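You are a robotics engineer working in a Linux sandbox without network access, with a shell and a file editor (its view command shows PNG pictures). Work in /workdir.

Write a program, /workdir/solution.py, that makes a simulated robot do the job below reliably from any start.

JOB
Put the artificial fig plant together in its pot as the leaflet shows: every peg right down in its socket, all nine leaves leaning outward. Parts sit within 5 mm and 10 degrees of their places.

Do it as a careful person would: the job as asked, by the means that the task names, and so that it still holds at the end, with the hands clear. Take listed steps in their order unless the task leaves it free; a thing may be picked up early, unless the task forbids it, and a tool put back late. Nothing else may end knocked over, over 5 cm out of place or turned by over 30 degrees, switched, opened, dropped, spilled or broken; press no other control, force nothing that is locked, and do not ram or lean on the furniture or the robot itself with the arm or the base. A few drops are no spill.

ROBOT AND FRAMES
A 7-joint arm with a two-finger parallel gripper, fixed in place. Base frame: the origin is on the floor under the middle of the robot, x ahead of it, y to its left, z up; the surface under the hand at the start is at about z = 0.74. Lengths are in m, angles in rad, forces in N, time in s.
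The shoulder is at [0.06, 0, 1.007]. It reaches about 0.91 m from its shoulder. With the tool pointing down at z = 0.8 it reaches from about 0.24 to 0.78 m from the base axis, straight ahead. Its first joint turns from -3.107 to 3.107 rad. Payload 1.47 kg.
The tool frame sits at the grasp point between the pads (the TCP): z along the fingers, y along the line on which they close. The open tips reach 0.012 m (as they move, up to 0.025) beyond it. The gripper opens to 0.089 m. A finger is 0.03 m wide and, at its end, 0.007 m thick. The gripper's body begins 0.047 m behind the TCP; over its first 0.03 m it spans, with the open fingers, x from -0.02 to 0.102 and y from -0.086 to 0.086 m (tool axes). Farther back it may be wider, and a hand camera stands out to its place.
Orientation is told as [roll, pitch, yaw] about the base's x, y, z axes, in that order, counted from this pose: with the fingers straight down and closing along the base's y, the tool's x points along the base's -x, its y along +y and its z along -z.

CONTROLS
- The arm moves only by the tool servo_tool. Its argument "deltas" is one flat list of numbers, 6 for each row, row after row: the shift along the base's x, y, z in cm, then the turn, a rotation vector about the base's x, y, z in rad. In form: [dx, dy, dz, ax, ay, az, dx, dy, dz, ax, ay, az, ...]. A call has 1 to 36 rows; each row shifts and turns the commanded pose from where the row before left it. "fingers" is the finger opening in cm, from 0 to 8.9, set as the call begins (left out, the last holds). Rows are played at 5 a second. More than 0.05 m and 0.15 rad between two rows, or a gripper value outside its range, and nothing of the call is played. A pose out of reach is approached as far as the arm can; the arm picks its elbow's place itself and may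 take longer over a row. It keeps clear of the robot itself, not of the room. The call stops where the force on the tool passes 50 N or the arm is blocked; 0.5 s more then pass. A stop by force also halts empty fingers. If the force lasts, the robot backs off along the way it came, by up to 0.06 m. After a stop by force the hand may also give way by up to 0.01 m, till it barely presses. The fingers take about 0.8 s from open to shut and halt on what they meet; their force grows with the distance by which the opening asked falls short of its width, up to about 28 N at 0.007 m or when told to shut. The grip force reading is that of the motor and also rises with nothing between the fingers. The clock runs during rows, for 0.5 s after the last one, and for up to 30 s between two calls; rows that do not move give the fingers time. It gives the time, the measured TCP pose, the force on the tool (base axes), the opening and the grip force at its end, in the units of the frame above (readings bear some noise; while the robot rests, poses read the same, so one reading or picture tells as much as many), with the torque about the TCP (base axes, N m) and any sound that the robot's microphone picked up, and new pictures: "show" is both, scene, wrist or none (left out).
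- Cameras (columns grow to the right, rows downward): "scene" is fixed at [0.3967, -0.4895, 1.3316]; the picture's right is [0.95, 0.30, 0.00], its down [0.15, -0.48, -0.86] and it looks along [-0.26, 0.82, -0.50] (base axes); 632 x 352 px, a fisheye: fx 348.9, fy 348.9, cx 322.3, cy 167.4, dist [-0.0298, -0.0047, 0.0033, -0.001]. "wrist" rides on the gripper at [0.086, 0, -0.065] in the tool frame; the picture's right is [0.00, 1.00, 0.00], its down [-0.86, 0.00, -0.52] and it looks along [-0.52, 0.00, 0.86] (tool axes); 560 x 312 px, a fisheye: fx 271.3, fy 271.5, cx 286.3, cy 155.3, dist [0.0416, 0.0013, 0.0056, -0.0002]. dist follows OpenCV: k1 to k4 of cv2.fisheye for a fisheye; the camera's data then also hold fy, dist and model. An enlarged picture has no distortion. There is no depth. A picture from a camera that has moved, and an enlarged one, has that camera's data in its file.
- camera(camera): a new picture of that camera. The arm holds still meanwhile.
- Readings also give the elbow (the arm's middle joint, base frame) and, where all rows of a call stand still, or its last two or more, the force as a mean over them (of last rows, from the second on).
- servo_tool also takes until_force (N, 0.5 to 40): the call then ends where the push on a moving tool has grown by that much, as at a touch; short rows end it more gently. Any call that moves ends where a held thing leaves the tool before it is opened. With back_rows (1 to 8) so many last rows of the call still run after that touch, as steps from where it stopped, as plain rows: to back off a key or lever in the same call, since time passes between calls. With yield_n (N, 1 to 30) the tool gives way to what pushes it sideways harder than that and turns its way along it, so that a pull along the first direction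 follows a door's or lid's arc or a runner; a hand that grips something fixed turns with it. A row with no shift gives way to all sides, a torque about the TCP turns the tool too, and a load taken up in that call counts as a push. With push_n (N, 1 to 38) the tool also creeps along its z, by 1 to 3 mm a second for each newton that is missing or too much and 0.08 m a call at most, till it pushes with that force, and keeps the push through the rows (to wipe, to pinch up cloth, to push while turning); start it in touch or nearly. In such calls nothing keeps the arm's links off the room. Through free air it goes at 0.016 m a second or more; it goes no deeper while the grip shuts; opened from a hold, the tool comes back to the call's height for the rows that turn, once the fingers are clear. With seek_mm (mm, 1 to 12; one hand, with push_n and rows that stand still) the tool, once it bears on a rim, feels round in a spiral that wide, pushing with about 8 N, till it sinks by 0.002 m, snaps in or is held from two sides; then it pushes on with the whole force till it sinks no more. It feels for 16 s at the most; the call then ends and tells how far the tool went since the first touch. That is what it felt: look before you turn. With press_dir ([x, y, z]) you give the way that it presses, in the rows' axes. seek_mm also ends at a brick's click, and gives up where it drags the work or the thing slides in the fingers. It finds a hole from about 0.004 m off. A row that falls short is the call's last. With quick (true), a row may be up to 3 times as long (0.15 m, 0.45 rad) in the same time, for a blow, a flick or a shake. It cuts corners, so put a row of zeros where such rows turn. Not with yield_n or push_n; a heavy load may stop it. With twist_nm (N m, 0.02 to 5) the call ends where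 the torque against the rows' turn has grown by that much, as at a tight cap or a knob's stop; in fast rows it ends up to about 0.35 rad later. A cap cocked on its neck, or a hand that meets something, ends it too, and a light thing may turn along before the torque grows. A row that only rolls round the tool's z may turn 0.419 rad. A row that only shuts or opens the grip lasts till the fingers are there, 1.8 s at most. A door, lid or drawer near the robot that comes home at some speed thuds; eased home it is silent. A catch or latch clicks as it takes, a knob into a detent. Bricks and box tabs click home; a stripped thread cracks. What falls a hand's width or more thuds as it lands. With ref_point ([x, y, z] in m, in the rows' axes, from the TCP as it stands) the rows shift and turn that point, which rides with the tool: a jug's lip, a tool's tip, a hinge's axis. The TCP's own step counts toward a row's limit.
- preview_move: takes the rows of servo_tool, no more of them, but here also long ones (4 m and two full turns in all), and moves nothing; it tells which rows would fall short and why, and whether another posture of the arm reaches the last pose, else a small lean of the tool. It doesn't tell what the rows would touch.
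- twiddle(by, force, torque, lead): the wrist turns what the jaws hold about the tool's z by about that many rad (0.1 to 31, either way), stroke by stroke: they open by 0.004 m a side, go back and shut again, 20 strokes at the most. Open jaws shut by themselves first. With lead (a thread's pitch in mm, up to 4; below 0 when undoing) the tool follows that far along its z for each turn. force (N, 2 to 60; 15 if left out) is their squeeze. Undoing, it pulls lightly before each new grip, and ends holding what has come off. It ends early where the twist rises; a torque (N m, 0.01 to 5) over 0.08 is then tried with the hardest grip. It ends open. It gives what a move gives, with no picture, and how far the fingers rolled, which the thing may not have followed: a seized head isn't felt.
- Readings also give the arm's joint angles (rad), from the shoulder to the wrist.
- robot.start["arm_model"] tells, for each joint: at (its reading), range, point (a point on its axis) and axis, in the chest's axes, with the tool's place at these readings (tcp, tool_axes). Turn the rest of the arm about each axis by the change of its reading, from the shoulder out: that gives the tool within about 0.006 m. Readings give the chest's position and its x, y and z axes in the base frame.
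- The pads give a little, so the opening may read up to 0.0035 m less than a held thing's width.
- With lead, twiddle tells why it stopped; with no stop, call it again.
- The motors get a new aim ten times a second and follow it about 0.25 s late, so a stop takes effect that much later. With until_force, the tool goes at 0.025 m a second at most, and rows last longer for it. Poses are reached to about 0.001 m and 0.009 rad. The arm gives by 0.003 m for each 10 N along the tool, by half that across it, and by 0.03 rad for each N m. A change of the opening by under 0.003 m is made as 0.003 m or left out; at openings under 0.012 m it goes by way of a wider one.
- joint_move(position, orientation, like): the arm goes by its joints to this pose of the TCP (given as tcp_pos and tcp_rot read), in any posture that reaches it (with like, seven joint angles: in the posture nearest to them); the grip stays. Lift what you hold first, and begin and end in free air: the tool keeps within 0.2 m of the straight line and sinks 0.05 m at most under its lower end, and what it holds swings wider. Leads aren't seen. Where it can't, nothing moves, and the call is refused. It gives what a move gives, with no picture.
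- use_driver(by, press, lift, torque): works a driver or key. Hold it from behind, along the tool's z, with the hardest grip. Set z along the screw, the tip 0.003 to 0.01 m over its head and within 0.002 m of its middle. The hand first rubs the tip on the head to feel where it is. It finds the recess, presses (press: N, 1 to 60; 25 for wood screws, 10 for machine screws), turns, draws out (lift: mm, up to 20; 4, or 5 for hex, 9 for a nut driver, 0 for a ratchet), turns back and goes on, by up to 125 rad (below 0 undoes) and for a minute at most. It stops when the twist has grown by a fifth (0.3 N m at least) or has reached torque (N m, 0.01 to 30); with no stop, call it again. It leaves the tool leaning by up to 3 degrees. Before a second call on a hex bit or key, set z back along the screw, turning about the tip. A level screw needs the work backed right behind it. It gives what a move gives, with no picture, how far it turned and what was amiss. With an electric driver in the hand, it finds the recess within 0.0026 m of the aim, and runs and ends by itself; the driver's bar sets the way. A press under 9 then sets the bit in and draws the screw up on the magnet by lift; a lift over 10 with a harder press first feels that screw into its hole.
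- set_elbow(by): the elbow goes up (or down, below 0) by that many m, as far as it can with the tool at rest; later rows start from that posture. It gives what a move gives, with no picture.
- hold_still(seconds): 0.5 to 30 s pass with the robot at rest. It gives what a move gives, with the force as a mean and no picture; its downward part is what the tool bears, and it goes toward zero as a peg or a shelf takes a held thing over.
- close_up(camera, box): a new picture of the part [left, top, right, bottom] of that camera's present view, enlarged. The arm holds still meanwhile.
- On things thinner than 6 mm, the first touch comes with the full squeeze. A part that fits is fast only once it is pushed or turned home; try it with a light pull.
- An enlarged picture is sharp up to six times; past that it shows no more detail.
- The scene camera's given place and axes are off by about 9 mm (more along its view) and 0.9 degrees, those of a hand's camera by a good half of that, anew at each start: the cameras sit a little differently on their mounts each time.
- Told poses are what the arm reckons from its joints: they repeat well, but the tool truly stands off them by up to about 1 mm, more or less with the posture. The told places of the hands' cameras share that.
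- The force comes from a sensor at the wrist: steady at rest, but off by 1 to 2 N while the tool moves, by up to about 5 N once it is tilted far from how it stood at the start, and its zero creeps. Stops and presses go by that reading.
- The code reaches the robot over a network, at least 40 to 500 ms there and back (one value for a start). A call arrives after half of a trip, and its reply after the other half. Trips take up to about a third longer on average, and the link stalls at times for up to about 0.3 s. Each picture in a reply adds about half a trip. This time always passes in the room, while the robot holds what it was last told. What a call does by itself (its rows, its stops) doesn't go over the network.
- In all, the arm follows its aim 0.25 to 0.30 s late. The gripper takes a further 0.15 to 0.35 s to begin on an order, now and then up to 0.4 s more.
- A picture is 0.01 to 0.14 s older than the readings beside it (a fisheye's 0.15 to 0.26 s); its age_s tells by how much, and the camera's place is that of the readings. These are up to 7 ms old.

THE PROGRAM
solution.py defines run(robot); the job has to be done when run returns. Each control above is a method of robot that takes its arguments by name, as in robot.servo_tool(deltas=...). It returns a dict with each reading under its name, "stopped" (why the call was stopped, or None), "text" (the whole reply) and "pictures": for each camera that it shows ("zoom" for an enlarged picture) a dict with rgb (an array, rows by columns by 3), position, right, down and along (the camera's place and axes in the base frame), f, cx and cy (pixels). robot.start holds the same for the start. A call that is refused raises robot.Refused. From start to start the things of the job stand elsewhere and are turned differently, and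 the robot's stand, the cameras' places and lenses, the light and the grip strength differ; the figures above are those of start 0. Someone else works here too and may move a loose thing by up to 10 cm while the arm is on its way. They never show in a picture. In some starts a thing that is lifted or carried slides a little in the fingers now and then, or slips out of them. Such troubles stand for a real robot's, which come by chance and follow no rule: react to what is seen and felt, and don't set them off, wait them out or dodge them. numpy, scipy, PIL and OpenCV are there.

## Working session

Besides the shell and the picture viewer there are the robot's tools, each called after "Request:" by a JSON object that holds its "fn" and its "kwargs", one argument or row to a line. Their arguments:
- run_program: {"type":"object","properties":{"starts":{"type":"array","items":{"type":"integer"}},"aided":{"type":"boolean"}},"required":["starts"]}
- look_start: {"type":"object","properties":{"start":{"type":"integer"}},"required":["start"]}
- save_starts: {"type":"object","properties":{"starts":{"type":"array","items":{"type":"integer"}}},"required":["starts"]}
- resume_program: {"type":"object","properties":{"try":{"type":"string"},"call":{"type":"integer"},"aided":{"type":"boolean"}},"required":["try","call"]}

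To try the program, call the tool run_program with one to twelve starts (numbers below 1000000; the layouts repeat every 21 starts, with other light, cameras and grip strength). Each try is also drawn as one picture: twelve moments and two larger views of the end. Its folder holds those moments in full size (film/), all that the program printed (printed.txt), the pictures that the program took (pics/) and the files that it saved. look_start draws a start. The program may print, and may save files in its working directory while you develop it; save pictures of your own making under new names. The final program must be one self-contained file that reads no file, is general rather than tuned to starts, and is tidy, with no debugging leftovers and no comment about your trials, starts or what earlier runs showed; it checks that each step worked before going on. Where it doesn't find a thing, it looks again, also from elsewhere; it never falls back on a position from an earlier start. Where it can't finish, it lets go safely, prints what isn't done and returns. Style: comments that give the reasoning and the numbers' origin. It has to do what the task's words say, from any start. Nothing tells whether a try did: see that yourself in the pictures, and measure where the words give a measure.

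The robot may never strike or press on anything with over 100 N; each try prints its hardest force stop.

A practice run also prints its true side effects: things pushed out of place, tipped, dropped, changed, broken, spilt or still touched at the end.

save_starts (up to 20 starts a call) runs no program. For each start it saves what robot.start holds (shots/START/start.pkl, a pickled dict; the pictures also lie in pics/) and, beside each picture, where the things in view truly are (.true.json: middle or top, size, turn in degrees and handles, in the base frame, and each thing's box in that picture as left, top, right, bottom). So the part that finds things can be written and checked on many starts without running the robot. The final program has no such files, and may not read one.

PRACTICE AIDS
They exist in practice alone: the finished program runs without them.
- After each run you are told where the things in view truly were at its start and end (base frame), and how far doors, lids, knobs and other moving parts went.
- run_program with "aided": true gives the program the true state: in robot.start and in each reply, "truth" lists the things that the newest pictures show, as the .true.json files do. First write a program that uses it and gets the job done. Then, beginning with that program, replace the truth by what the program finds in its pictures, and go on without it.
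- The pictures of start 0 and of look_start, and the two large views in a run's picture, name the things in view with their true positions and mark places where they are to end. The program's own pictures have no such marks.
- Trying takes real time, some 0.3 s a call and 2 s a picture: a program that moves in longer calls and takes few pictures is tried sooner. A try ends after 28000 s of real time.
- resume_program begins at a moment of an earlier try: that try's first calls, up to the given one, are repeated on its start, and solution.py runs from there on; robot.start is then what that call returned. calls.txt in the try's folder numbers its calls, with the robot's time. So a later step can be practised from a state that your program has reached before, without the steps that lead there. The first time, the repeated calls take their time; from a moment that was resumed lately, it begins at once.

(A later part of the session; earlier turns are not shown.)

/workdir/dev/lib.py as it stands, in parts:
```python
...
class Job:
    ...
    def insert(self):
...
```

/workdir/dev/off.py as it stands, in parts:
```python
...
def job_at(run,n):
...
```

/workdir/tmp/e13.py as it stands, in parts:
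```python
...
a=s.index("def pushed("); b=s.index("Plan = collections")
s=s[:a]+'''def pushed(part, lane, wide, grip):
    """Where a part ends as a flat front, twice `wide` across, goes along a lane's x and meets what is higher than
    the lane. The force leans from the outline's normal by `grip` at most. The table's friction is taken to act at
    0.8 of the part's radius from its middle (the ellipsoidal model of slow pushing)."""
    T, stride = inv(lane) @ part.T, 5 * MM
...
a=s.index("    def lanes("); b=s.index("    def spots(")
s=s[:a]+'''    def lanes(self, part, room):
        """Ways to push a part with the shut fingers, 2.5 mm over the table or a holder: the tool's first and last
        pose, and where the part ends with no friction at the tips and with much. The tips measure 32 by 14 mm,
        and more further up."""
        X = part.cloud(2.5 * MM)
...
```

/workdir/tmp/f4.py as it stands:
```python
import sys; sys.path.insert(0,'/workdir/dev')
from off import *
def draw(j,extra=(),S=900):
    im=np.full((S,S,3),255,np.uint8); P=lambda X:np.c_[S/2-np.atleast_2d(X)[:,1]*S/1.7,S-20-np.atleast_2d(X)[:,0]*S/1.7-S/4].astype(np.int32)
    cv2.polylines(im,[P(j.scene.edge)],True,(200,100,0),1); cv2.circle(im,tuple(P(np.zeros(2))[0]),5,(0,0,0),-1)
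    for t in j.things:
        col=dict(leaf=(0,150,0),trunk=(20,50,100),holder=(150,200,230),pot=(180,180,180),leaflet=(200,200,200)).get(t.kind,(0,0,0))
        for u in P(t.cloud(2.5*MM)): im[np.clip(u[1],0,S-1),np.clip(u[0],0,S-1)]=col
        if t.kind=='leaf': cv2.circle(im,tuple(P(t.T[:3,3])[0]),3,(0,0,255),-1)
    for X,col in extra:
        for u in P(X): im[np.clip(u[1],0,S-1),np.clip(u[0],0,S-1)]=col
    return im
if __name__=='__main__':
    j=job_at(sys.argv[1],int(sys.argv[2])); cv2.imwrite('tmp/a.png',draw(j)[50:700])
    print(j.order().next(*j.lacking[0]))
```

```bash
cd /workdir && cat src/c_arm.py src/d_room.py
```

```text
# ---------------------------------------------------------------- the arm

class Setback(Exception):
    """A step did not go as planned; the caller looks again and tries anew."""


class Joints:
    """The arm's kinematics, from robot.start['arm_model']."""
    SPARE = 0.08  # rad kept from each joint's end

    def __init__(self, start):
        model = start['arm_model']
        chest = pose(np.array(start['chest axes']).T, start['chest position'])
        self.zero = np.array(model['at'])
        self.low, self.high = np.array(model['range']).T + [[self.SPARE], [-self.SPARE]]
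        self.low[3] = 0.42  # the elbow is offset: the arm is longest at 0.39 rad, and folds the other way below that
        self.points = apply(chest, np.array(model['point']))
        self.axes = unit(np.array(model['axis']) @ chest[:3, :3].T)
        self.tool = pose(told_pose(start)[:3, :3], apply(chest, np.array(model['tcp'])))
        self.barred = []  # tool poses that proved out of reach, mostly as the arm keeps clear of its own stand

    def forward(self, q):
        """The tool's pose, and a point on each joint's axis with its direction."""
        R, t, points, axes = np.eye(3), np.zeros(3), [], []
        for point, axis, angle in zip(self.points, self.axes, q - self.zero):
            points.append(R @ point + t)
            axes.append(R @ axis)
            R = R @ rot(axis * angle)
            t = points[-1] - R @ point
        return pose(R, t) @ self.tool, np.array(points), np.array(axes)

    def solve(self, T):
        """Joint angles for a tool pose with the elbow up, or None."""
        if any(np.less(apart(T, barred), (0.05, 12 * DEG)).all() for barred in self.barred):
            return None
        q = np.array([bearing(T[:3, 3] - 0.25 * T[:3, 2] - self.points[1]), 0.2, 0, 1.7, 0, 1.3, 0])
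        R = self.forward(q)[0][:3, :3]
        axis = np.cross(R[:, 2], T[:3, 2])
        R = rot(unit(axis) * np.arctan2(norm(axis), R[:, 2] @ T[:3, 2])) @ R
        q[6] = np.arctan2(T[:3, 0] @ R[:, 1], T[:3, 0] @ R[:, 0])
        found = self.track(T, q, 5)
        if found is None and abs(q[6]) > 2.4:  # near the last joint's end: try its other end
            found = self.track(T, np.r_[q[:6], -q[6]], 5)
        return found

    def track(self, T, q, pulls=0):
        """Joint angles for a tool pose by the least change from q, as the servo takes them, or None. The first
        `pulls` steps also draw the elbow upright."""
        if norm(T[:3, 3] - 0.25 * T[:3, 2] - self.points[1]) > 0.74:  # the wrist is beyond the stretched arm
            return None
        q = np.clip(q, self.low, self.high)
        for count in range(40):
            now, points, axes = self.forward(q)
            miss = np.r_[T[:3, 3] - now[:3, 3], 0.3 * cv2.Rodrigues(T[:3, :3] @ now[:3, :3].T)[0][:, 0]]
            if norm(miss) < 0.5 * MM and count > pulls:
                return q
            J = np.r_[np.cross(axes, now[:3, 3] - points).T, 0.3 * axes.T]
            wish = np.array([0, 0, -0.4 * q[2] * (count < pulls), 0, 0, 0, 0])
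            for _ in range(2):  # a joint at its end is left out and the others make up for it
                step = wish + J.T @ np.linalg.solve(J @ J.T + 1e-4 * np.eye(6), miss - J @ wish)
                stuck = (q >= self.high) & (step > 0) | (q <= self.low) & (step < 0)
                if not stuck.any():
                    break
                J[:, stuck] = 0
            q = np.clip(q + step * min(1, 0.5 / (np.abs(step).max() + 1e-9)), self.low, self.high)
        return None

    def links(self, q):
        """Centres of balls, 0.06 m in radius, that cover the arm from the elbow to the wrist."""
        tool, points, axes = self.forward(q)
        bend = points[4] - axes[4] * ((points[4] - points[3]) @ axes[4])
        chain = [points[3], bend, points[4], apply(tool, UP * -0.25)]
        return np.concatenate([np.linspace(a, b, n) for a, b, n in zip(chain, chain[1:], (2, 7, 3))])


def told_pose(reply):
    return pose(Rotation.from_euler('xyz', reply['tcp_rot']).as_matrix() @ DOWN, reply['tcp_pos'])


def between(A, B, f):
    return pose(rot(rotvec(B[:3, :3] @ A[:3, :3].T) * f) @ A[:3, :3], A[:3, 3] + (B[:3, 3] - A[:3, 3]) * f)


def rows(poses):
    """The servo's rows that lead from each pose to the next."""
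    return np.ravel([np.r_[(B[:3, 3] - A[:3, 3]) * 100, rotvec(B[:3, :3] @ A[:3, :3].T)]
                     for A, B in zip(poses, poses[1:])]).tolist()


class Hand:
    """Moves the tool and takes pictures. T is the tool's pose: the joint readings are coarse (0.7 mm), so it
    comes from the camera's place in the last picture and the shifts commanded since."""

    def __init__(self, robot):
        self.robot, self.reply = robot, robot.start
        self.joints = Joints(robot.start)
        self.mount = self.told_mount = MOUNT  # the camera's pose on the tool: truly, and as the pictures' data have it
        self.lens = View(robot.start['pictures']['wrist'], self)
        self.read_mount([self.lens])

    @property
    def opening(self):
        return self.reply['width']

    @property
    def q(self):
        return np.array(self.reply['joint angles'])

    @property
    def force(self):
        return np.array(self.reply['wrist_force'])

    def note(self, reply, aim, rested):
        """Takes in a reply, and tells whether the tool got to its aim. Without a rest it may still be lagging."""
        self.reply = reply
        within = (5 * MM, 0.03) if rested else (15 * MM, 0.12)
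        arrived = not reply['stopped'] and np.less(apart(told_pose(reply), aim), within).all()
        self.T = aim if arrived else told_pose(reply)
        return arrived

    def go(self, T, step=0.045, swing=0.14, rest=0, opening=None, **how):
        """Goes straight to a pose in rows of the servo, then stands for `rest` rows."""
        distance, angle = apart(self.T, T)
        count = int(np.ceil(max(distance / step, angle / swing) - 1e-6))
        poses = [between(self.T, T, k / count) for k in range(count)] + [T] * (rest + 1)
        if opening is not None:
            how['fingers'] = float(opening * 100)
        for first in range(0, len(poses) - 1, 36):
            part = poses[first:first + 37]
            if not self.note(self.robot.servo_tool(deltas=rows(part), **how), part[-1], part[-1] is part[-2]):
                return False
        return True

    def can_go(self, T):
        """Asks the robot, which knows its own body, whether the straight way to a pose stays in reach."""
        return 'fall short' not in self.robot.preview_move(deltas=rows([self.T, T]))['text']

    def grip(self, opening):
        self.go(self.T, rest=1, opening=opening)
        return self.opening

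    def repose(self, T, q):
        """Goes to a pose by the joints, and ends in the posture q."""
        angles = Rotation.from_matrix(T[:3, :3] @ DOWN).as_euler('xyz')
        return self.note(self.robot.joint_move(position=T[:3, 3].tolist(), orientation=angles.tolist(),
                                               like=q.tolist()), T, False)

    def look(self, at=None, margin=0.0):
        """A wrist picture; enlarged round the points `at` (base frame) and `margin` metres more, if given."""
        if at is None:
            reply = self.robot.camera(camera='wrist')
        else:
            X = apply(inv(self.T @ self.mount), np.atleast_2d(at))
            u = np.clip(self.lens.pixels(X), 0, self.lens.size)
            # Past six times (94 px of the fisheye picture) an enlargement shows no more detail.
            side = np.clip(np.ptp(u, axis=0).max() + 2 * margin / norm(X).min() * self.lens.f[0], 94, self.lens.size[1])
            corner = np.clip((u.min(0) + u.max(0) - side) / 2, 0, self.lens.size - side)
            reply = self.robot.close_up(camera='wrist', box=np.r_[corner, corner + side].astype(int).tolist())
        view = View(next(iter(reply['pictures'].values())), self)
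        self.T = view.tool
        return view

    def read_mount(self, views):
        """Finds the camera's told place on the tool, up to the latest view. The pictures' data also stand about 1 mm
        sideways of the tool's readings; that is told apart by views with the tool turned differently."""
        A = np.concatenate([np.c_[view.tool[:3, :3], np.eye(3, 2)] for view in views] + [0.3 * np.eye(5)[3:]])
        b = np.concatenate([view.told[:3, 3] - view.reading for view in views] + [np.zeros(2)])
        self.told_mount = pose(MOUNT[:3, :3], np.linalg.lstsq(A, b, rcond=None)[0][:3])
        for view in views:
            view.place(self)
        self.T = views[-1].tool

    def calibrate(self, views, sights=(), reach=14 * MM, renew=()):
        """Finds how the camera truly sits, from the fingers' outlines in the views and from upright things seen
        from several sides. sights: (thing, its views). The views in `renew` take on the result."""
        links = [(view, FINGER, lambda x, F=F: inv(self.mount @ twist(x[:6])) @ F, np.zeros((0, 3, 3)))
                 for view in views for F in view.fingers()]
        for k, (thing, its_views) in enumerate(sights, 1):
            links += [(view, thing.shape, lambda x, tool=view.tool, T=thing.T, k=k:
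                       inv(tool @ self.mount @ twist(x[:6])) @ T @ twist(x[6 * k:6 * k + 6]), view.screen([]))
                      for view in its_views]
        # The mount is off by about 6 mm and half a degree; the fingers alone leave 2 mm of that.
        sigma = [2 if sights else 6] * 3 + [0.5] * 3 + [3, 3, 3, 0.1, 0.1, 1] * len(sights)
        x, traces = align(links, np.multiply(sigma, ([MM] * 3 + [DEG] * 3) * (len(sights) + 1)), reach,
                          starts=16 if sights else 300, count=400)
        self.mount = self.mount @ twist(x[:6])
        for k, (thing, _) in enumerate(sights, 1):
            thing.T = thing.T @ twist(x[6 * k:6 * k + 6])
        for view in renew:
            view.place(self)
        return agreement(traces)

    def locate_camera(self):
        """The first calibration, on the open fingers. Most of their edges run lengthwise and fit wherever the mesh
        is slid to, so it sets out from several places along them."""
        trials = []
        for slide in (0, -10, 10, -20, 20):
            self.mount = shift(z=slide * MM) @ MOUNT
            trials.append((self.calibrate([self.lens]) - 0.002 * abs(slide), self.mount))
        self.mount = max(trials, key=lambda trial: trial[0])[1]


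def viewpoint(target, distance, heading, slant, above=0.0):
    """The tool's pose that puts the camera at a distance from a target, facing along `heading` and `slant` from
    straight down, with the target `above` rad from the picture's middle towards the fingers."""
    R = (turn(z=heading) @ turn(y=above + 31.13 * DEG - slant))[:3, :3] @ DOWN
    ray = np.array([np.cos(heading) * np.sin(slant), np.sin(heading) * np.sin(slant), -np.cos(slant)])
    return pose(R, target - ray * distance - R @ MOUNT[:3, 3])


# ---------------------------------------------------------------- keeping clear

class Room:
    """Points on the things that the hand must keep off: 7 mm apart, and 1 mm apart close round `focus`."""

    def __init__(self, things, table, focus=None):
        self.table = table
        self.far = np.concatenate([t.cloud(7 * MM) for t in things] + [np.zeros((1, 3))])
        self.tree = cKDTree(self.far)
        self.near = self.far[:0]
        if focus is not None:
            close = [t.cloud(MM) for t in things if norm(t.cloud(7 * MM) - focus).min() < 0.04]
            self.near = np.concatenate([self.near] + [X[norm(X - focus) < 0.04] for X in close])
            distance = norm(self.far - focus)
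            self.far = self.far[(distance > 0.038) & (distance < 0.45)]

    def gap(self, T, opening, most):
        """The hand's clearance, up to `most`. Between the sparse points a corner may reach 3 mm deeper."""
        most = hand_gap(apply(inv(T), self.far), opening, most + 3 * MM) - 3 * MM
        return hand_gap(apply(inv(T), self.near), opening, most)

    def distance(self, X):
        """How far some points stay from the things, up to 0.1 m."""
        return np.min(self.tree.query(X, distance_upper_bound=0.1)[0], initial=0.1)

    def admits(self, links, slack=0.0):
        return self.distance(links) > 0.075 - slack and links[:, 2].min() > self.table + 0.08 - slack


class Router:
    """Finds ways through free air for the hand, with its opening and its load (points in the tool's axes).
    Both stay over the height `floor`, except on their way up or down. edge: the table's outline."""

    def __init__(self, joints, room, opening, load=None, floor=0.0, edge=None):
        self.joints, self.room, self.opening = joints, room, opening
        self.load, self.floor, self.edge = load, floor, edge

    def clear(self, T, q, margin, climbing=False):
        floor = max(self.room.table, 0 if climbing else self.floor) + margin
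        if self.load is not None:
            X = apply(T, self.load)
            if X[:, 2].min() < floor or self.room.distance(X) < margin + 4 * MM:
                return False
        return (hand_bottom(T, self.opening) >= floor and self.room.gap(T, self.opening, margin + MM) >= margin
                and self.room.admits(self.joints.links(q), max(-margin, 0)))

    def posture(self, T, margin):
        """The joint angles for a pose, or None if it is out of reach or not free."""
        q = self.joints.solve(T)
        return q if q is not None and self.clear(T, q, margin) else None

    def straight(self, A, q, B, first, last):
        """The joint angles at the end of a straight move, or None if it is not free. The margin begins as `first`,
        which is below zero for a climb from among things, and grows by a fifth of the way gone, up to `last`."""
        if self.joints.track(B, q) is None:
            return None
        distance, angle = apart(A, B)
        for f in np.linspace(0, 1, int(max(distance / 0.02, angle / 0.1)) + 2)[1:]:
            T = between(A, B, f)
            q = self.joints.track(T, q)
            if q is None or not self.clear(T, q, min(first + f * distance / 5, last), first < 0):
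                return None
        return q

    @staticmethod
    def exits(T, height):
        """Poses at a height to climb to: right over T or aside, at first towards the robot, as the arm reaches
        less far up there. For the same reason the last ones lean the wrist that way."""
        if height <= T[2, 3]:
            return [T]
        ways = [(0, 0, 0)] + [(way, aside, 0) for way in (0, 60, -60, 120, -120, 180) for aside in (0.06, 0.12, 0.2)]
        ways += [(0, aside, 25) for aside in (0, 0.06, 0.12)]
        back = bearing(T[:3, 3]) + np.pi
        return [shift(*T[:2, 3], height) @ turn(z=back + way * DEG) @ shift(aside) @ turn(y=tilt * DEG)
                @ turn(z=-back - way * DEG) @ pose(T[:3, :3]) for way, aside, tilt in ways]

    def rise(self, T, q, height, slack=MM):
        """A way up to a height, with room to spare if possible: the pose and the posture there, or None."""
        if height <= T[2, 3]:
            return T, q
        for margin, B in itertools.product((15 * MM, -slack), self.exits(T, height)):
            end = self.straight(T, q, B, -slack, margin)
            if end is not None:
                return B, end
        return None

    def hazard(self, *poses):
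        """How exposed the load is to bouncing off the table, should it slip on the way along some poses. A part
        bounces by about 0.04 m and 0.4 of its fall. Where that is no concern, the shorter way is better."""
        X = np.array([apply(T, self.load.mean(0)) for T in poses])
        P = np.linspace(X[:-1], X[1:], 6)
        inland = np.maximum([[inside(self.edge, p) for p in row] for row in P], 0)
        return (np.exp(-inland / (0.04 + 0.4 * (P[..., 2] - self.room.table))).mean(0) + 0.02) @ norm(X[1:] - X[:-1])

    def climbs(self, A, q, B, heights, slack):
        """Ways up from A to each of the heights, best first. A load bound for B is kept low and inland."""
        if self.load is not None:
            ways = [(self.hazard(A, U, shift(z=max(height - B[2, 3], 0)) @ B, B), height, U)
                    for height in heights for U in self.exits(A, height)]
            for _, height, U in sorted(ways, key=lambda way: way[0]):
                end = q if U is A else self.straight(A, q, U, -MM, 15 * MM)
                if end is not None:
                    yield (U, end), height
        for height in heights:
            yield self.rise(A, q, height, slack), height

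    def across(self, qa, qb):
        """Whether the way is free on which all joints turn evenly. A few spot checks come first, to save time."""
        postures = np.linspace(qa, qb, int(np.abs(qb - qa).max() / 0.04) + 2)[1:]
        return all(self.clear(self.joints.forward(q)[0], q, 25 * MM) for q in np.r_[postures[::-6], postures])

    def route(self, A, qa, B):
        """The stages of a way from A to B, short of the last one, which is straight; None if there is no way.
        Under the servo the elbow wanders sideways, where it could brush the plant, so long ways go up, across
        by the joints and down. A stage is a pose with its posture, or with None if it is straight."""
        qb = self.joints.solve(B)
        if qb is None:
            return None
        end = self.straight(A, qa, B, 8 * MM, 8 * MM) if apart(A, B)[0] < 0.2 else None
        if end is not None and norm(self.joints.links(end) - self.joints.links(qb)).max() < 0.025:
            if np.abs(end - qb)[4:].max() < 0.5:
                return []
        ways = list(itertools.islice(self.detours(A, qa, B, qb), 1 if self.load is None else 6))
        if len(ways) > 1:  # the joints swing a load wide of the straight line
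            ways.sort(key=lambda stages: self.hazard(A, *(T for T, _ in stages), B))
        return ways[0] if ways else None if end is None else []

    def detours(self, A, qa, B, qb):
        """The stages of each free way up from A, across and down to B."""
        heights = self.room.table + np.array([0, 0.15, 0.22, 0.29, 0.35, 0.41, 0.47])
        # After a mishap the hand may seem to be caught, and has to get out all the same.
        slack = next((s for s in (MM, 5 * MM) if any(self.rise(A, qa, height, s) for height in heights[4:])), 25 * MM)
        descent = functools.lru_cache()(lambda height: self.rise(B, qb, height))
        for up, height in self.climbs(A, qa, B, heights, slack):
            down = up and descent(height)
            if down and self.across(up[1], down[1]):
                # In stages this short, the tool strays by 3 cm at most and rolls by less than half a turn.
                count = int((np.abs(down[1] - up[1]) / (0.6, 0.6, 0.6, 0.6, 1, 1, 3)).max()) + 1
                postures = np.linspace(up[1], down[1], count + 1)[1:-1]
                yield [(up[0], None)] + [(self.joints.forward(q)[0], q) for q in postures] + [down]
```

```bash
cd /workdir && cat src/g_plant.py; cat tmp/f10.py; cat dev/off.py; cat tmp/f7.py
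```

```text
# ---------------------------------------------------------------- the plant and the table

# The leaflet's steps after the first, which is the pot itself.
STEPS = [('gravel', None)] + [step for k in range(3) for step in [('trunk', k)] + [('leaf', k)] * 3] + [('bud', None)]
FIXTURES = [('pot', None), ('holder', None), ('holder', None), ('leaflet', None)]


def peg_length(part):
    return dict(gravel=POT_BOSS - POT_FLOOR, trunk=TRUNK_PEG, leaf=LEAF_PEG, bud=BUD_PEG)[part.kind] * MM


def key_turn(pot, views):
    """How far the pot's three-sided socket is turned. Its corners make three dark spots on rings round the axis."""
    rings = np.concatenate([circle(r, 60) for r in (6, 7, 8)])
    X = apply(pot.T, np.c_[rings, np.full(len(rings), POT_BOSS)] * MM)
    light = sum(sample(view.soft, view.project(X)[None])[0].sum(1) for view in views)
    return np.angle(-light @ unit(rings).dot((1, 1j)) ** 3) / 3


def fit_in_place(part, views, others):
    """Fits a part that should be in its socket. That leaves it free only to rise and to tip, so even a single
    picture tells its height."""
    part.T = part.place @ turn(y=DROOP * (part.kind == 'leaf'))
    side = 0.8 if part.kind == 'gravel' else 0.2
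    return refit(part, views, others, [([side, side, 1, 1.5, 2, 1.5], 3 * MM), ([side, side, 6, 3, 4, 3], 10 * MM)],
                 np.eye(4))


def seated(part, within):
    """Whether a part is right down in its socket, and turned by less than the task's 10 degrees."""
    off = inv(part.place) @ part.T
    angle = lean(off) if part.kind in ('gravel', 'bud') else norm(rotvec(off[:3, :3]))
    return off[2, 3] < within and norm(off[:2, 3]) < within and angle < 9.5 * DEG


class Plant:
    """The pot and the parts on it, in their order. Each has its pose in its base's axes as `sits`."""

    def __init__(self, pot):
        self.pot, self.parts = pot, []

    @property
    def lacking(self):
        """The steps that are still to be done, in their order."""
        steps = list(STEPS)
        for part in self.parts:
            steps.remove((part.kind, part.size))
        return steps

    @property
    def cloud(self):
        return np.concatenate([thing.cloud(7 * MM) for thing in [self.pot] + self.parts])

    def base(self, part):
        k = {'gravel': -1, 'bud': 2, 'leaf': part.size}.get(part.kind, (part.size or 0) - 1)
        return next((p for p in self.parts if (p.kind, p.size) == ('trunk', k)), self.pot)

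    def seats(self, part):
        """The free places for a part, in its base's axes."""
        base = self.base(part)
        if part.kind == 'leaf':
            taken = [p.seat for p in self.parts if p.name == part.name]
            return [S for S in cups(part.size) if not any(np.allclose(S, used) for used in taken)]
        if part.kind == 'trunk':
            return top(part.size - 1)
        height = POT_FLOOR if part.kind == 'gravel' else TRUNK_HEIGHT[base.size]
        return [shift(z=height * MM) @ turn(z=a * DEG) for a in range(0, 360, 40)]

    def attach(self, part, seat):
        part.base, part.seat = self.base(part), seat
        part.sits = inv(part.base.T) @ part.T
        self.parts.append(part)

    def carry(self, moved):
        """Takes in a new pose of one member: those that sit on it go along."""
        for part in self.parts:
            if part is moved:
                part.sits = inv(part.base.T) @ part.T
            part.T = part.base.T @ part.sits

    def on(self, base):
        """All that stands on a member."""
        return [above for part in self.parts if part.base is base for above in [part] + self.on(part)]

    def measure(self, views, things):
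        """Takes in how the pot is turned and how the trunks lean. The leaves show that better than they do."""
        trunks = [part for part in self.parts if part.kind == 'trunk']
        if not trunks:
            self.pot.T = self.pot.T @ turn(z=key_turn(self.pot, views))
            return self.carry(self.pot)
        start, trials = self.pot.T, []
        for angle in np.array([0, 15, -15, 30, -30, 45, -45, 60]) * DEG:  # it looks the same every 120 degrees
            self.pot.T = start @ turn(z=angle)
            self.carry(self.pot)
            agrees = fit(self.pot, views, things, [0.5, 0.5, 0.5, 0.1, 0.1, 6], 10 * MM, np.eye(4), self.parts,
                         starts=16, count=150)
            trials.append((agrees, self.pot.T))
            if agrees > 0.7:
                break
        self.pot.T = max(trials, key=lambda trial: trial[0])[1]
        self.carry(self.pot)
        for trunk in trunks:
            fit(trunk, views, things, [0.5, 0.5, 1, 2, 2, 2], 6 * MM, np.eye(4),
                [leaf for leaf in self.on(trunk) if leaf.kind == 'leaf' and leaf.base is trunk], starts=16, count=300)
            self.carry(trunk)

    def before(self, part):
        """The plant as it will stand when the last part of this kind and size is due."""
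        plant = Plant(self.pot)
        plant.parts = list(self.parts)
        last = max(k for k, step in enumerate(self.lacking) if step == (part.kind, part.size))
        for step in self.lacking[:last]:
            ghost = Thing(*step)
            seat = plant.seats(ghost)[0]
            ghost.T = plant.base(ghost).T @ seat @ turn(y=DROOP * (ghost.kind == 'leaf'))
            plant.attach(ghost, seat)
        return plant

    def places(self, part):
        """The free places for a part, in the base frame."""
        return [self.base(part).T @ S for S in self.seats(part)]


class Order:
    """Decides which part is moved next: into the plant, or first aside, or pushed to where it can be taken."""
    EASY = 4.0  # a plan that costs more is not used if there is a way round it

    def __init__(self, planner, plant, things):
        self.planner, self.plant, self.things = planner, plant, things
        self.loose = [t for t in things if (t.kind, t.size) in STEPS and t not in plant.parts]

    def without(self, *gone):
        return [t for t in self.things if t not in gone]

    def into_plant(self, part, *gone):
        return self.planner.direct(part, self.without(part, *gone), self.plant.places(part))

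    def aside(self, part, *gone):
        return self.planner.lift(part, self.without(part, *gone))

    def later(self, part, T):
        """The cost of taking a part that lies at T into the plant when its turn comes."""
        plant = self.plant.before(part)
        fixed = [t for t in self.things if t not in self.loose + self.plant.parts + [part]] + plant.parts
        plan = self.planner.direct(part.at(T), fixed, plant.places(part), good=1.5)
        if plan:
            return plan.cost
        plan = self.planner.lift(part.at(T), fixed)  # it will have to be put down once more
        return 10 + (plan.cost if plan else 20)

    def freeing(self, part, depth=2):
        """The plan that sets a part aside, or else a neighbour that is in its way."""
        near = sorted((t for t in self.loose if t is not part and norm(t.middle - part.T[:3, 3]) < 0.2),
                      key=lambda t: norm(t.cloud(7 * MM) - part.T[:3, 3]).min())
        over = [t for t in near if lies_over(t, part)]
        own = self.aside(part)
        if own and (not depth or not over and own.cost < 2 * self.EASY):
            return own
        for other in (over or near[:3]) if depth else ():
            helped = self.aside(part, other)
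            if over or helped and (not own or helped.cost < own.cost - 1):
                plan = self.freeing(other, depth - 1)
                if plan:
                    return plan
        return own

    def next(self, kind, size):
        """The next part to move, and how: 'in', 'aside' or 'push'."""
        axis = self.plant.pot.T[:2, 3]
        due = sorted((t for t in self.loose if (t.kind, t.size) == (kind, size)), key=lambda t: norm(t.T[:2, 3] - axis))
        plans = [plan for plan in map(self.into_plant, due) if plan]
        ready = [plan for plan in plans if plan.cost < self.EASY and not any(
            lies_over(t, plan.part) for t in self.loose if t is not plan.part)]
        if ready and kind == 'leaf':
            # Leaves spread over the table, so what they would put out of reach is moved while there is room.
            for part in self.loose:
                near = part is not ready[0].part and norm(part.T[:2, 3] - axis) < 0.3 and not part.parked
                if near and self.later(part, part.T) > self.EASY:
                    plan = self.freeing(part)
                    if plan is None:
                        return part, 'push'
                    if not plan.part.parked:
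                        return plan.part, 'aside'
        if ready:
            return ready[0].part, 'in'
        for part in due:
            plan = part.parked < 3 and self.freeing(part)
            if plan and plan.part.parked < 3:
                return plan.part, 'aside'
        if plans:
            return min(plans, key=lambda plan: plan.cost).part, 'in'
        return min(due, key=lambda part: part.parked), 'push'
import sys; sys.path.insert(0,'/workdir/tmp')
from f4 import *
ims=[]
for a in sys.argv[1:]:
    run,n=a.split(':'); j=job_at(run,int(n)); im=draw(j,S=1400); c=j.plant.pot.T[:3,3]
    u=np.array([700-c[1]*1400/1.7,1380-c[0]*1400/1.7-350]).astype(int); cv2.line(im,(700,1030),tuple(u),(0,0,255),1)
    im=cv2.copyMakeBorder(im,400,400,400,400,cv2.BORDER_CONSTANT,value=(255,255,255)); ims.append(im[u[1]+400-330:u[1]+400+270,u[0]+400-360:u[0]+400+280])
cv2.imwrite('tmp/a.png',np.hstack(ims))
import sys; sys.path.insert(0,'/workdir/dev')
from sv import *
def job_at(run,n):
    d=state(run,n); D=glob.glob('/workdir/runs/%s*'%run)[0]; w=pickle.load(open(D+'/wide.pkl','rb')); r=Rob(); r.start=w['start'] if 'wrist' in w['start'].get('pictures',{}) else pickle.load(open(sorted(glob.glob('/workdir/runs/*_%s/wide.pkl'%D.split('_')[-1]))[0],'rb'))['start']; j=Job(r)
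    j.hand.error=d['error']; j.table=d['table']; s=j.scene=Scene.__new__(Scene); s.table,s.white,s.edge=d['table'],d['white'],d['edge']; s.things=[]; j.clues=d['clues']; j.doubt=d.get('doubt',False)
    for k,z,T,n in d['things']: s.things.append(Thing(k,z,T)); s.things[-1].parked=n
    if d['plant']:
        j.plant=Plant(s.things[d['plant'][0]]); j.planner=Planner(j.hand.joints,j.table,s.edge)
        for i,seat in d['plant'][1]: j.plant.attach(s.things[i],seat)
    j.hand.T=d['T']; q=j.hand.joints.solve(d['T']); j.hand.reply=dict(r.start); j.hand.reply['joint angles']=q; j.hand.reply['width']=0.02
    if d['held']: k,z,G,b=d['held']; j.held=Thing(k,z,j.hand.T@inv(G)); j.grasp=j.gripped=Grasp(j.held,G); j.bound_for_plant=b
    return j
import sys; sys.path.insert(0,'/workdir/dev')
from off import *
j=job_at(sys.argv[1],int(sys.argv[2])); part,how=j.order().next(*j.lacking[0]); P=j.planner
things=[t for t in j.things if t is not part]; room=Room(things,j.table)
for side in (0,.5,-.5):
    t0=time.time(); p=P.push(part,things,side); print(side,p and (p[0][:3,3].round(3),p[1][:3,3].round(3),p[0][:3,2].round(2)),time.time()-t0)
    if p: print(j.router().route(j.hand.T,j.hand.q,shift(z=STANDOFF)@p[0]) is not None)
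```

```bash
cd /workdir && python tmp/f10.py 042_start137:930 042_start139:815 042_start141:620; dev/lg 042_start137 "Setback|push|The " 150 | tail -30
```

```text
 359.9 #264 >> The gravel bed is in.
 407.6 #298 >> The long trunk is in.
 417.6 #304 >> Setback: not where it was: small leaf.
 529.1 #376 >> Setback: the medium leaf slipped out of the fingers.
 637.8 #459 >> Setback: the large leaf slipped out of the fingers.
 703.4 #509 >> Setback: no free way for the hand.
 711.1 #513 >> Setback: the large leaf slipped out of the fingers.
 800.7 #581 >> The large leaf is in.
 853.9 #614 >> The large leaf is in.
 894.2 #641 >> Setback: the large leaf did not stay as it was put down.
1008.6 #720 >> The large leaf is in.
1055.2 #751 >> The medium trunk is in.
1102.7 #783 >> The medium leaf is in.
1237.4 #870 >> The medium leaf is in.
1269.9 #895 >> Setback: the medium leaf slipped out of the fingers.
1346.8 #940 >> Setback: the medium leaf had to be pushed free.
1421.1 #986 >> Setback: the medium leaf had to be pushed free.
1511.5 #1033 >> Setback: the medium leaf had to be pushed free.
1584.8 #1080 >> Setback: the medium leaf had to be pushed free.
1661.8 #1131 >> Setback: the medium leaf had to be pushed free.
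1716.2 #1174 >> Setback: no free way for the hand.
1749.5 #1184 >> Setback: the medium leaf had to be pushed free.
1826.8 #1235 >> Setback: the medium leaf had to be pushed free.
1883.0 #1280 >> Setback: no free way for the hand.
1894.2 #1284 >> Setback: no free way for the hand.
1925.9 #1294 >> Setback: the medium leaf had to be pushed free.
2003.0 #1344 >> Setback: the medium leaf had to be pushed free.
2074.6 #1393 >> Setback: the medium leaf had to be pushed free.
2150.0 #1443 >> Setback: the medium leaf had to be pushed free.
2225.5 #1493 >> Setback: the medium leaf had to be pushed free.
```

View /workdir/tmp/a.png

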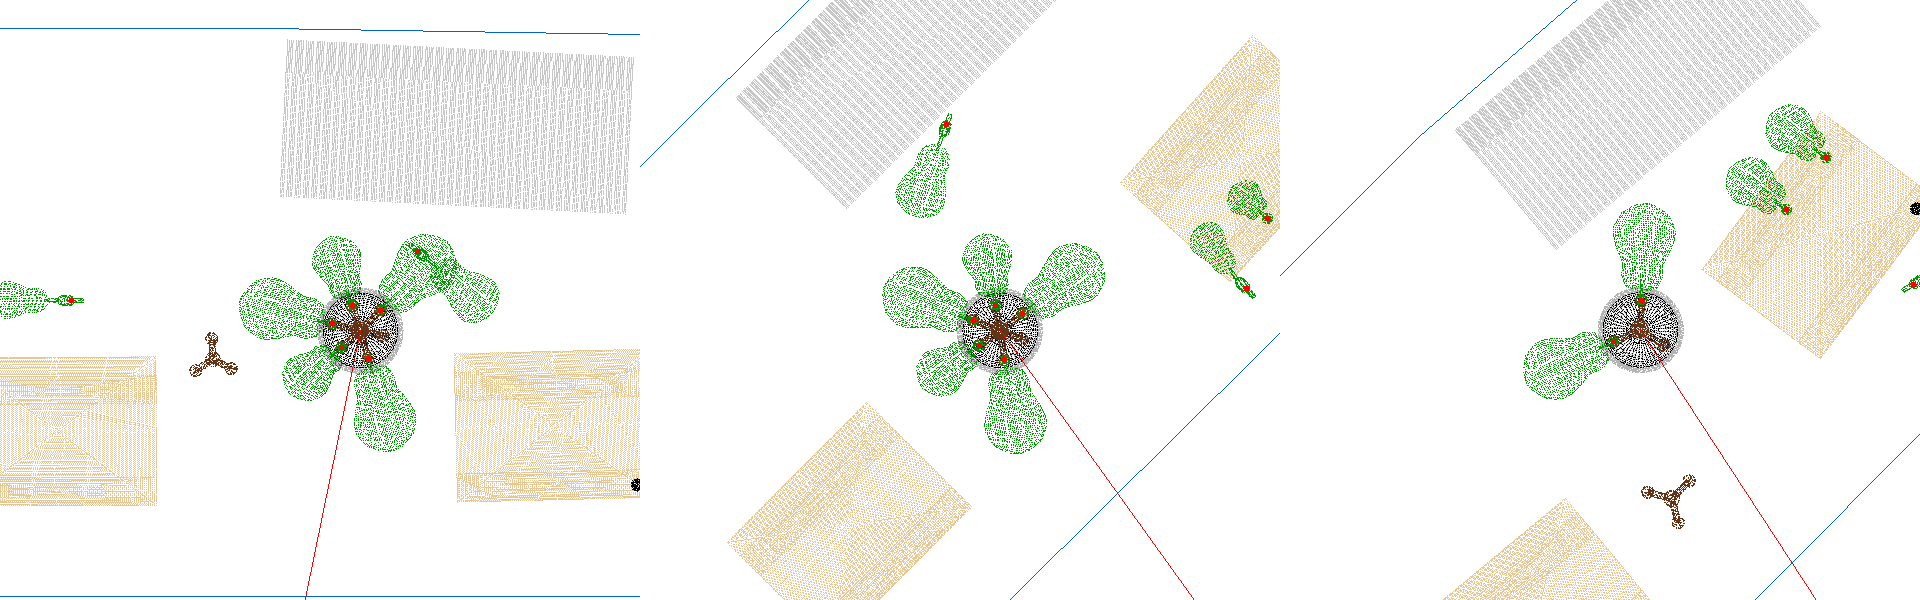

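```bash
cd /workdir && cat tmp/f4.py; ls runs/042_start137/state_* | sed 's/.*state_//; s/.pkl//' | sort -n | tail -40 | tr '\n' ' '
```

```text
import sys; sys.path.insert(0,'/workdir/dev')
from off import *
def draw(j,extra=(),S=900):
    im=np.full((S,S,3),255,np.uint8); P=lambda X:np.c_[S/2-np.atleast_2d(X)[:,1]*S/1.7,S-20-np.atleast_2d(X)[:,0]*S/1.7-S/4].astype(np.int32)
    cv2.polylines(im,[P(j.scene.edge)],True,(200,100,0),1); cv2.circle(im,tuple(P(np.zeros(2))[0]),5,(0,0,0),-1)
    for t in j.things:
        col=dict(leaf=(0,150,0),trunk=(20,50,100),holder=(150,200,230),pot=(180,180,180),leaflet=(200,200,200)).get(t.kind,(0,0,0))
        for u in P(t.cloud(2.5*MM)): im[np.clip(u[1],0,S-1),np.clip(u[0],0,S-1)]=col
        if t.kind=='leaf': cv2.circle(im,tuple(P(t.T[:3,3])[0]),3,(0,0,255),-1)
    for X,col in extra:
        for u in P(X): im[np.clip(u[1],0,S-1),np.clip(u[0],0,S-1)]=col
    return im
if __name__=='__main__':
    j=job_at(sys.argv[1],int(sys.argv[2])); cv2.imwrite('tmp/a.png',draw(j)[50:700])
    print(j.order().next(*j.lacking[0]))
509 513 528 547 581 614 641 661 687 720 751 783 811 839 870 895 910 930 957 977 1003 1023 1050 1070 1098 1120 1147 1169 1202 1224 1253 1275 1311 1333 1362 1384 1410 1432 1460 1482 
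```

```bash
cd /workdir && cat > tmp/f11.py <<'EOF'
import sys; sys.path.insert(0,'/workdir/tmp')
from f4 import *
ims=[]
run=sys.argv[1]
for n in sys.argv[2:]:
    j=job_at(run,int(n)); im=draw(j,S=1400); c=j.plant.pot.T[:3,3]
    u=np.array([700-c[1]*1400/1.7,1380-c[0]*1400/1.7-350]).astype(int); cv2.line(im,(700,1030),tuple(u),(0,0,255),1)
    im=cv2.copyMakeBorder(im,400,400,400,400,cv2.BORDER_CONSTANT,value=(255,255,255)); im=im[u[1]+400-220:u[1]+400+100,u[0]+400-120:u[0]+400+260].copy()
    cv2.putText(im,n,(5,20),0,0.6,(0,0,0),1); ims.append(im)
while len(ims)%4: ims.append(ims[0]*0+255)
cv2.imwrite('tmp/a.png',np.vstack([np.hstack(ims[k:k+4]) for k in range(0,len(ims),4)]))
EOF
python tmp/f11.py 042_start137 930 977 1023 1070 1120 1169 1224 1275 1333 1384 1432 1482
```

```text
(no output)
```

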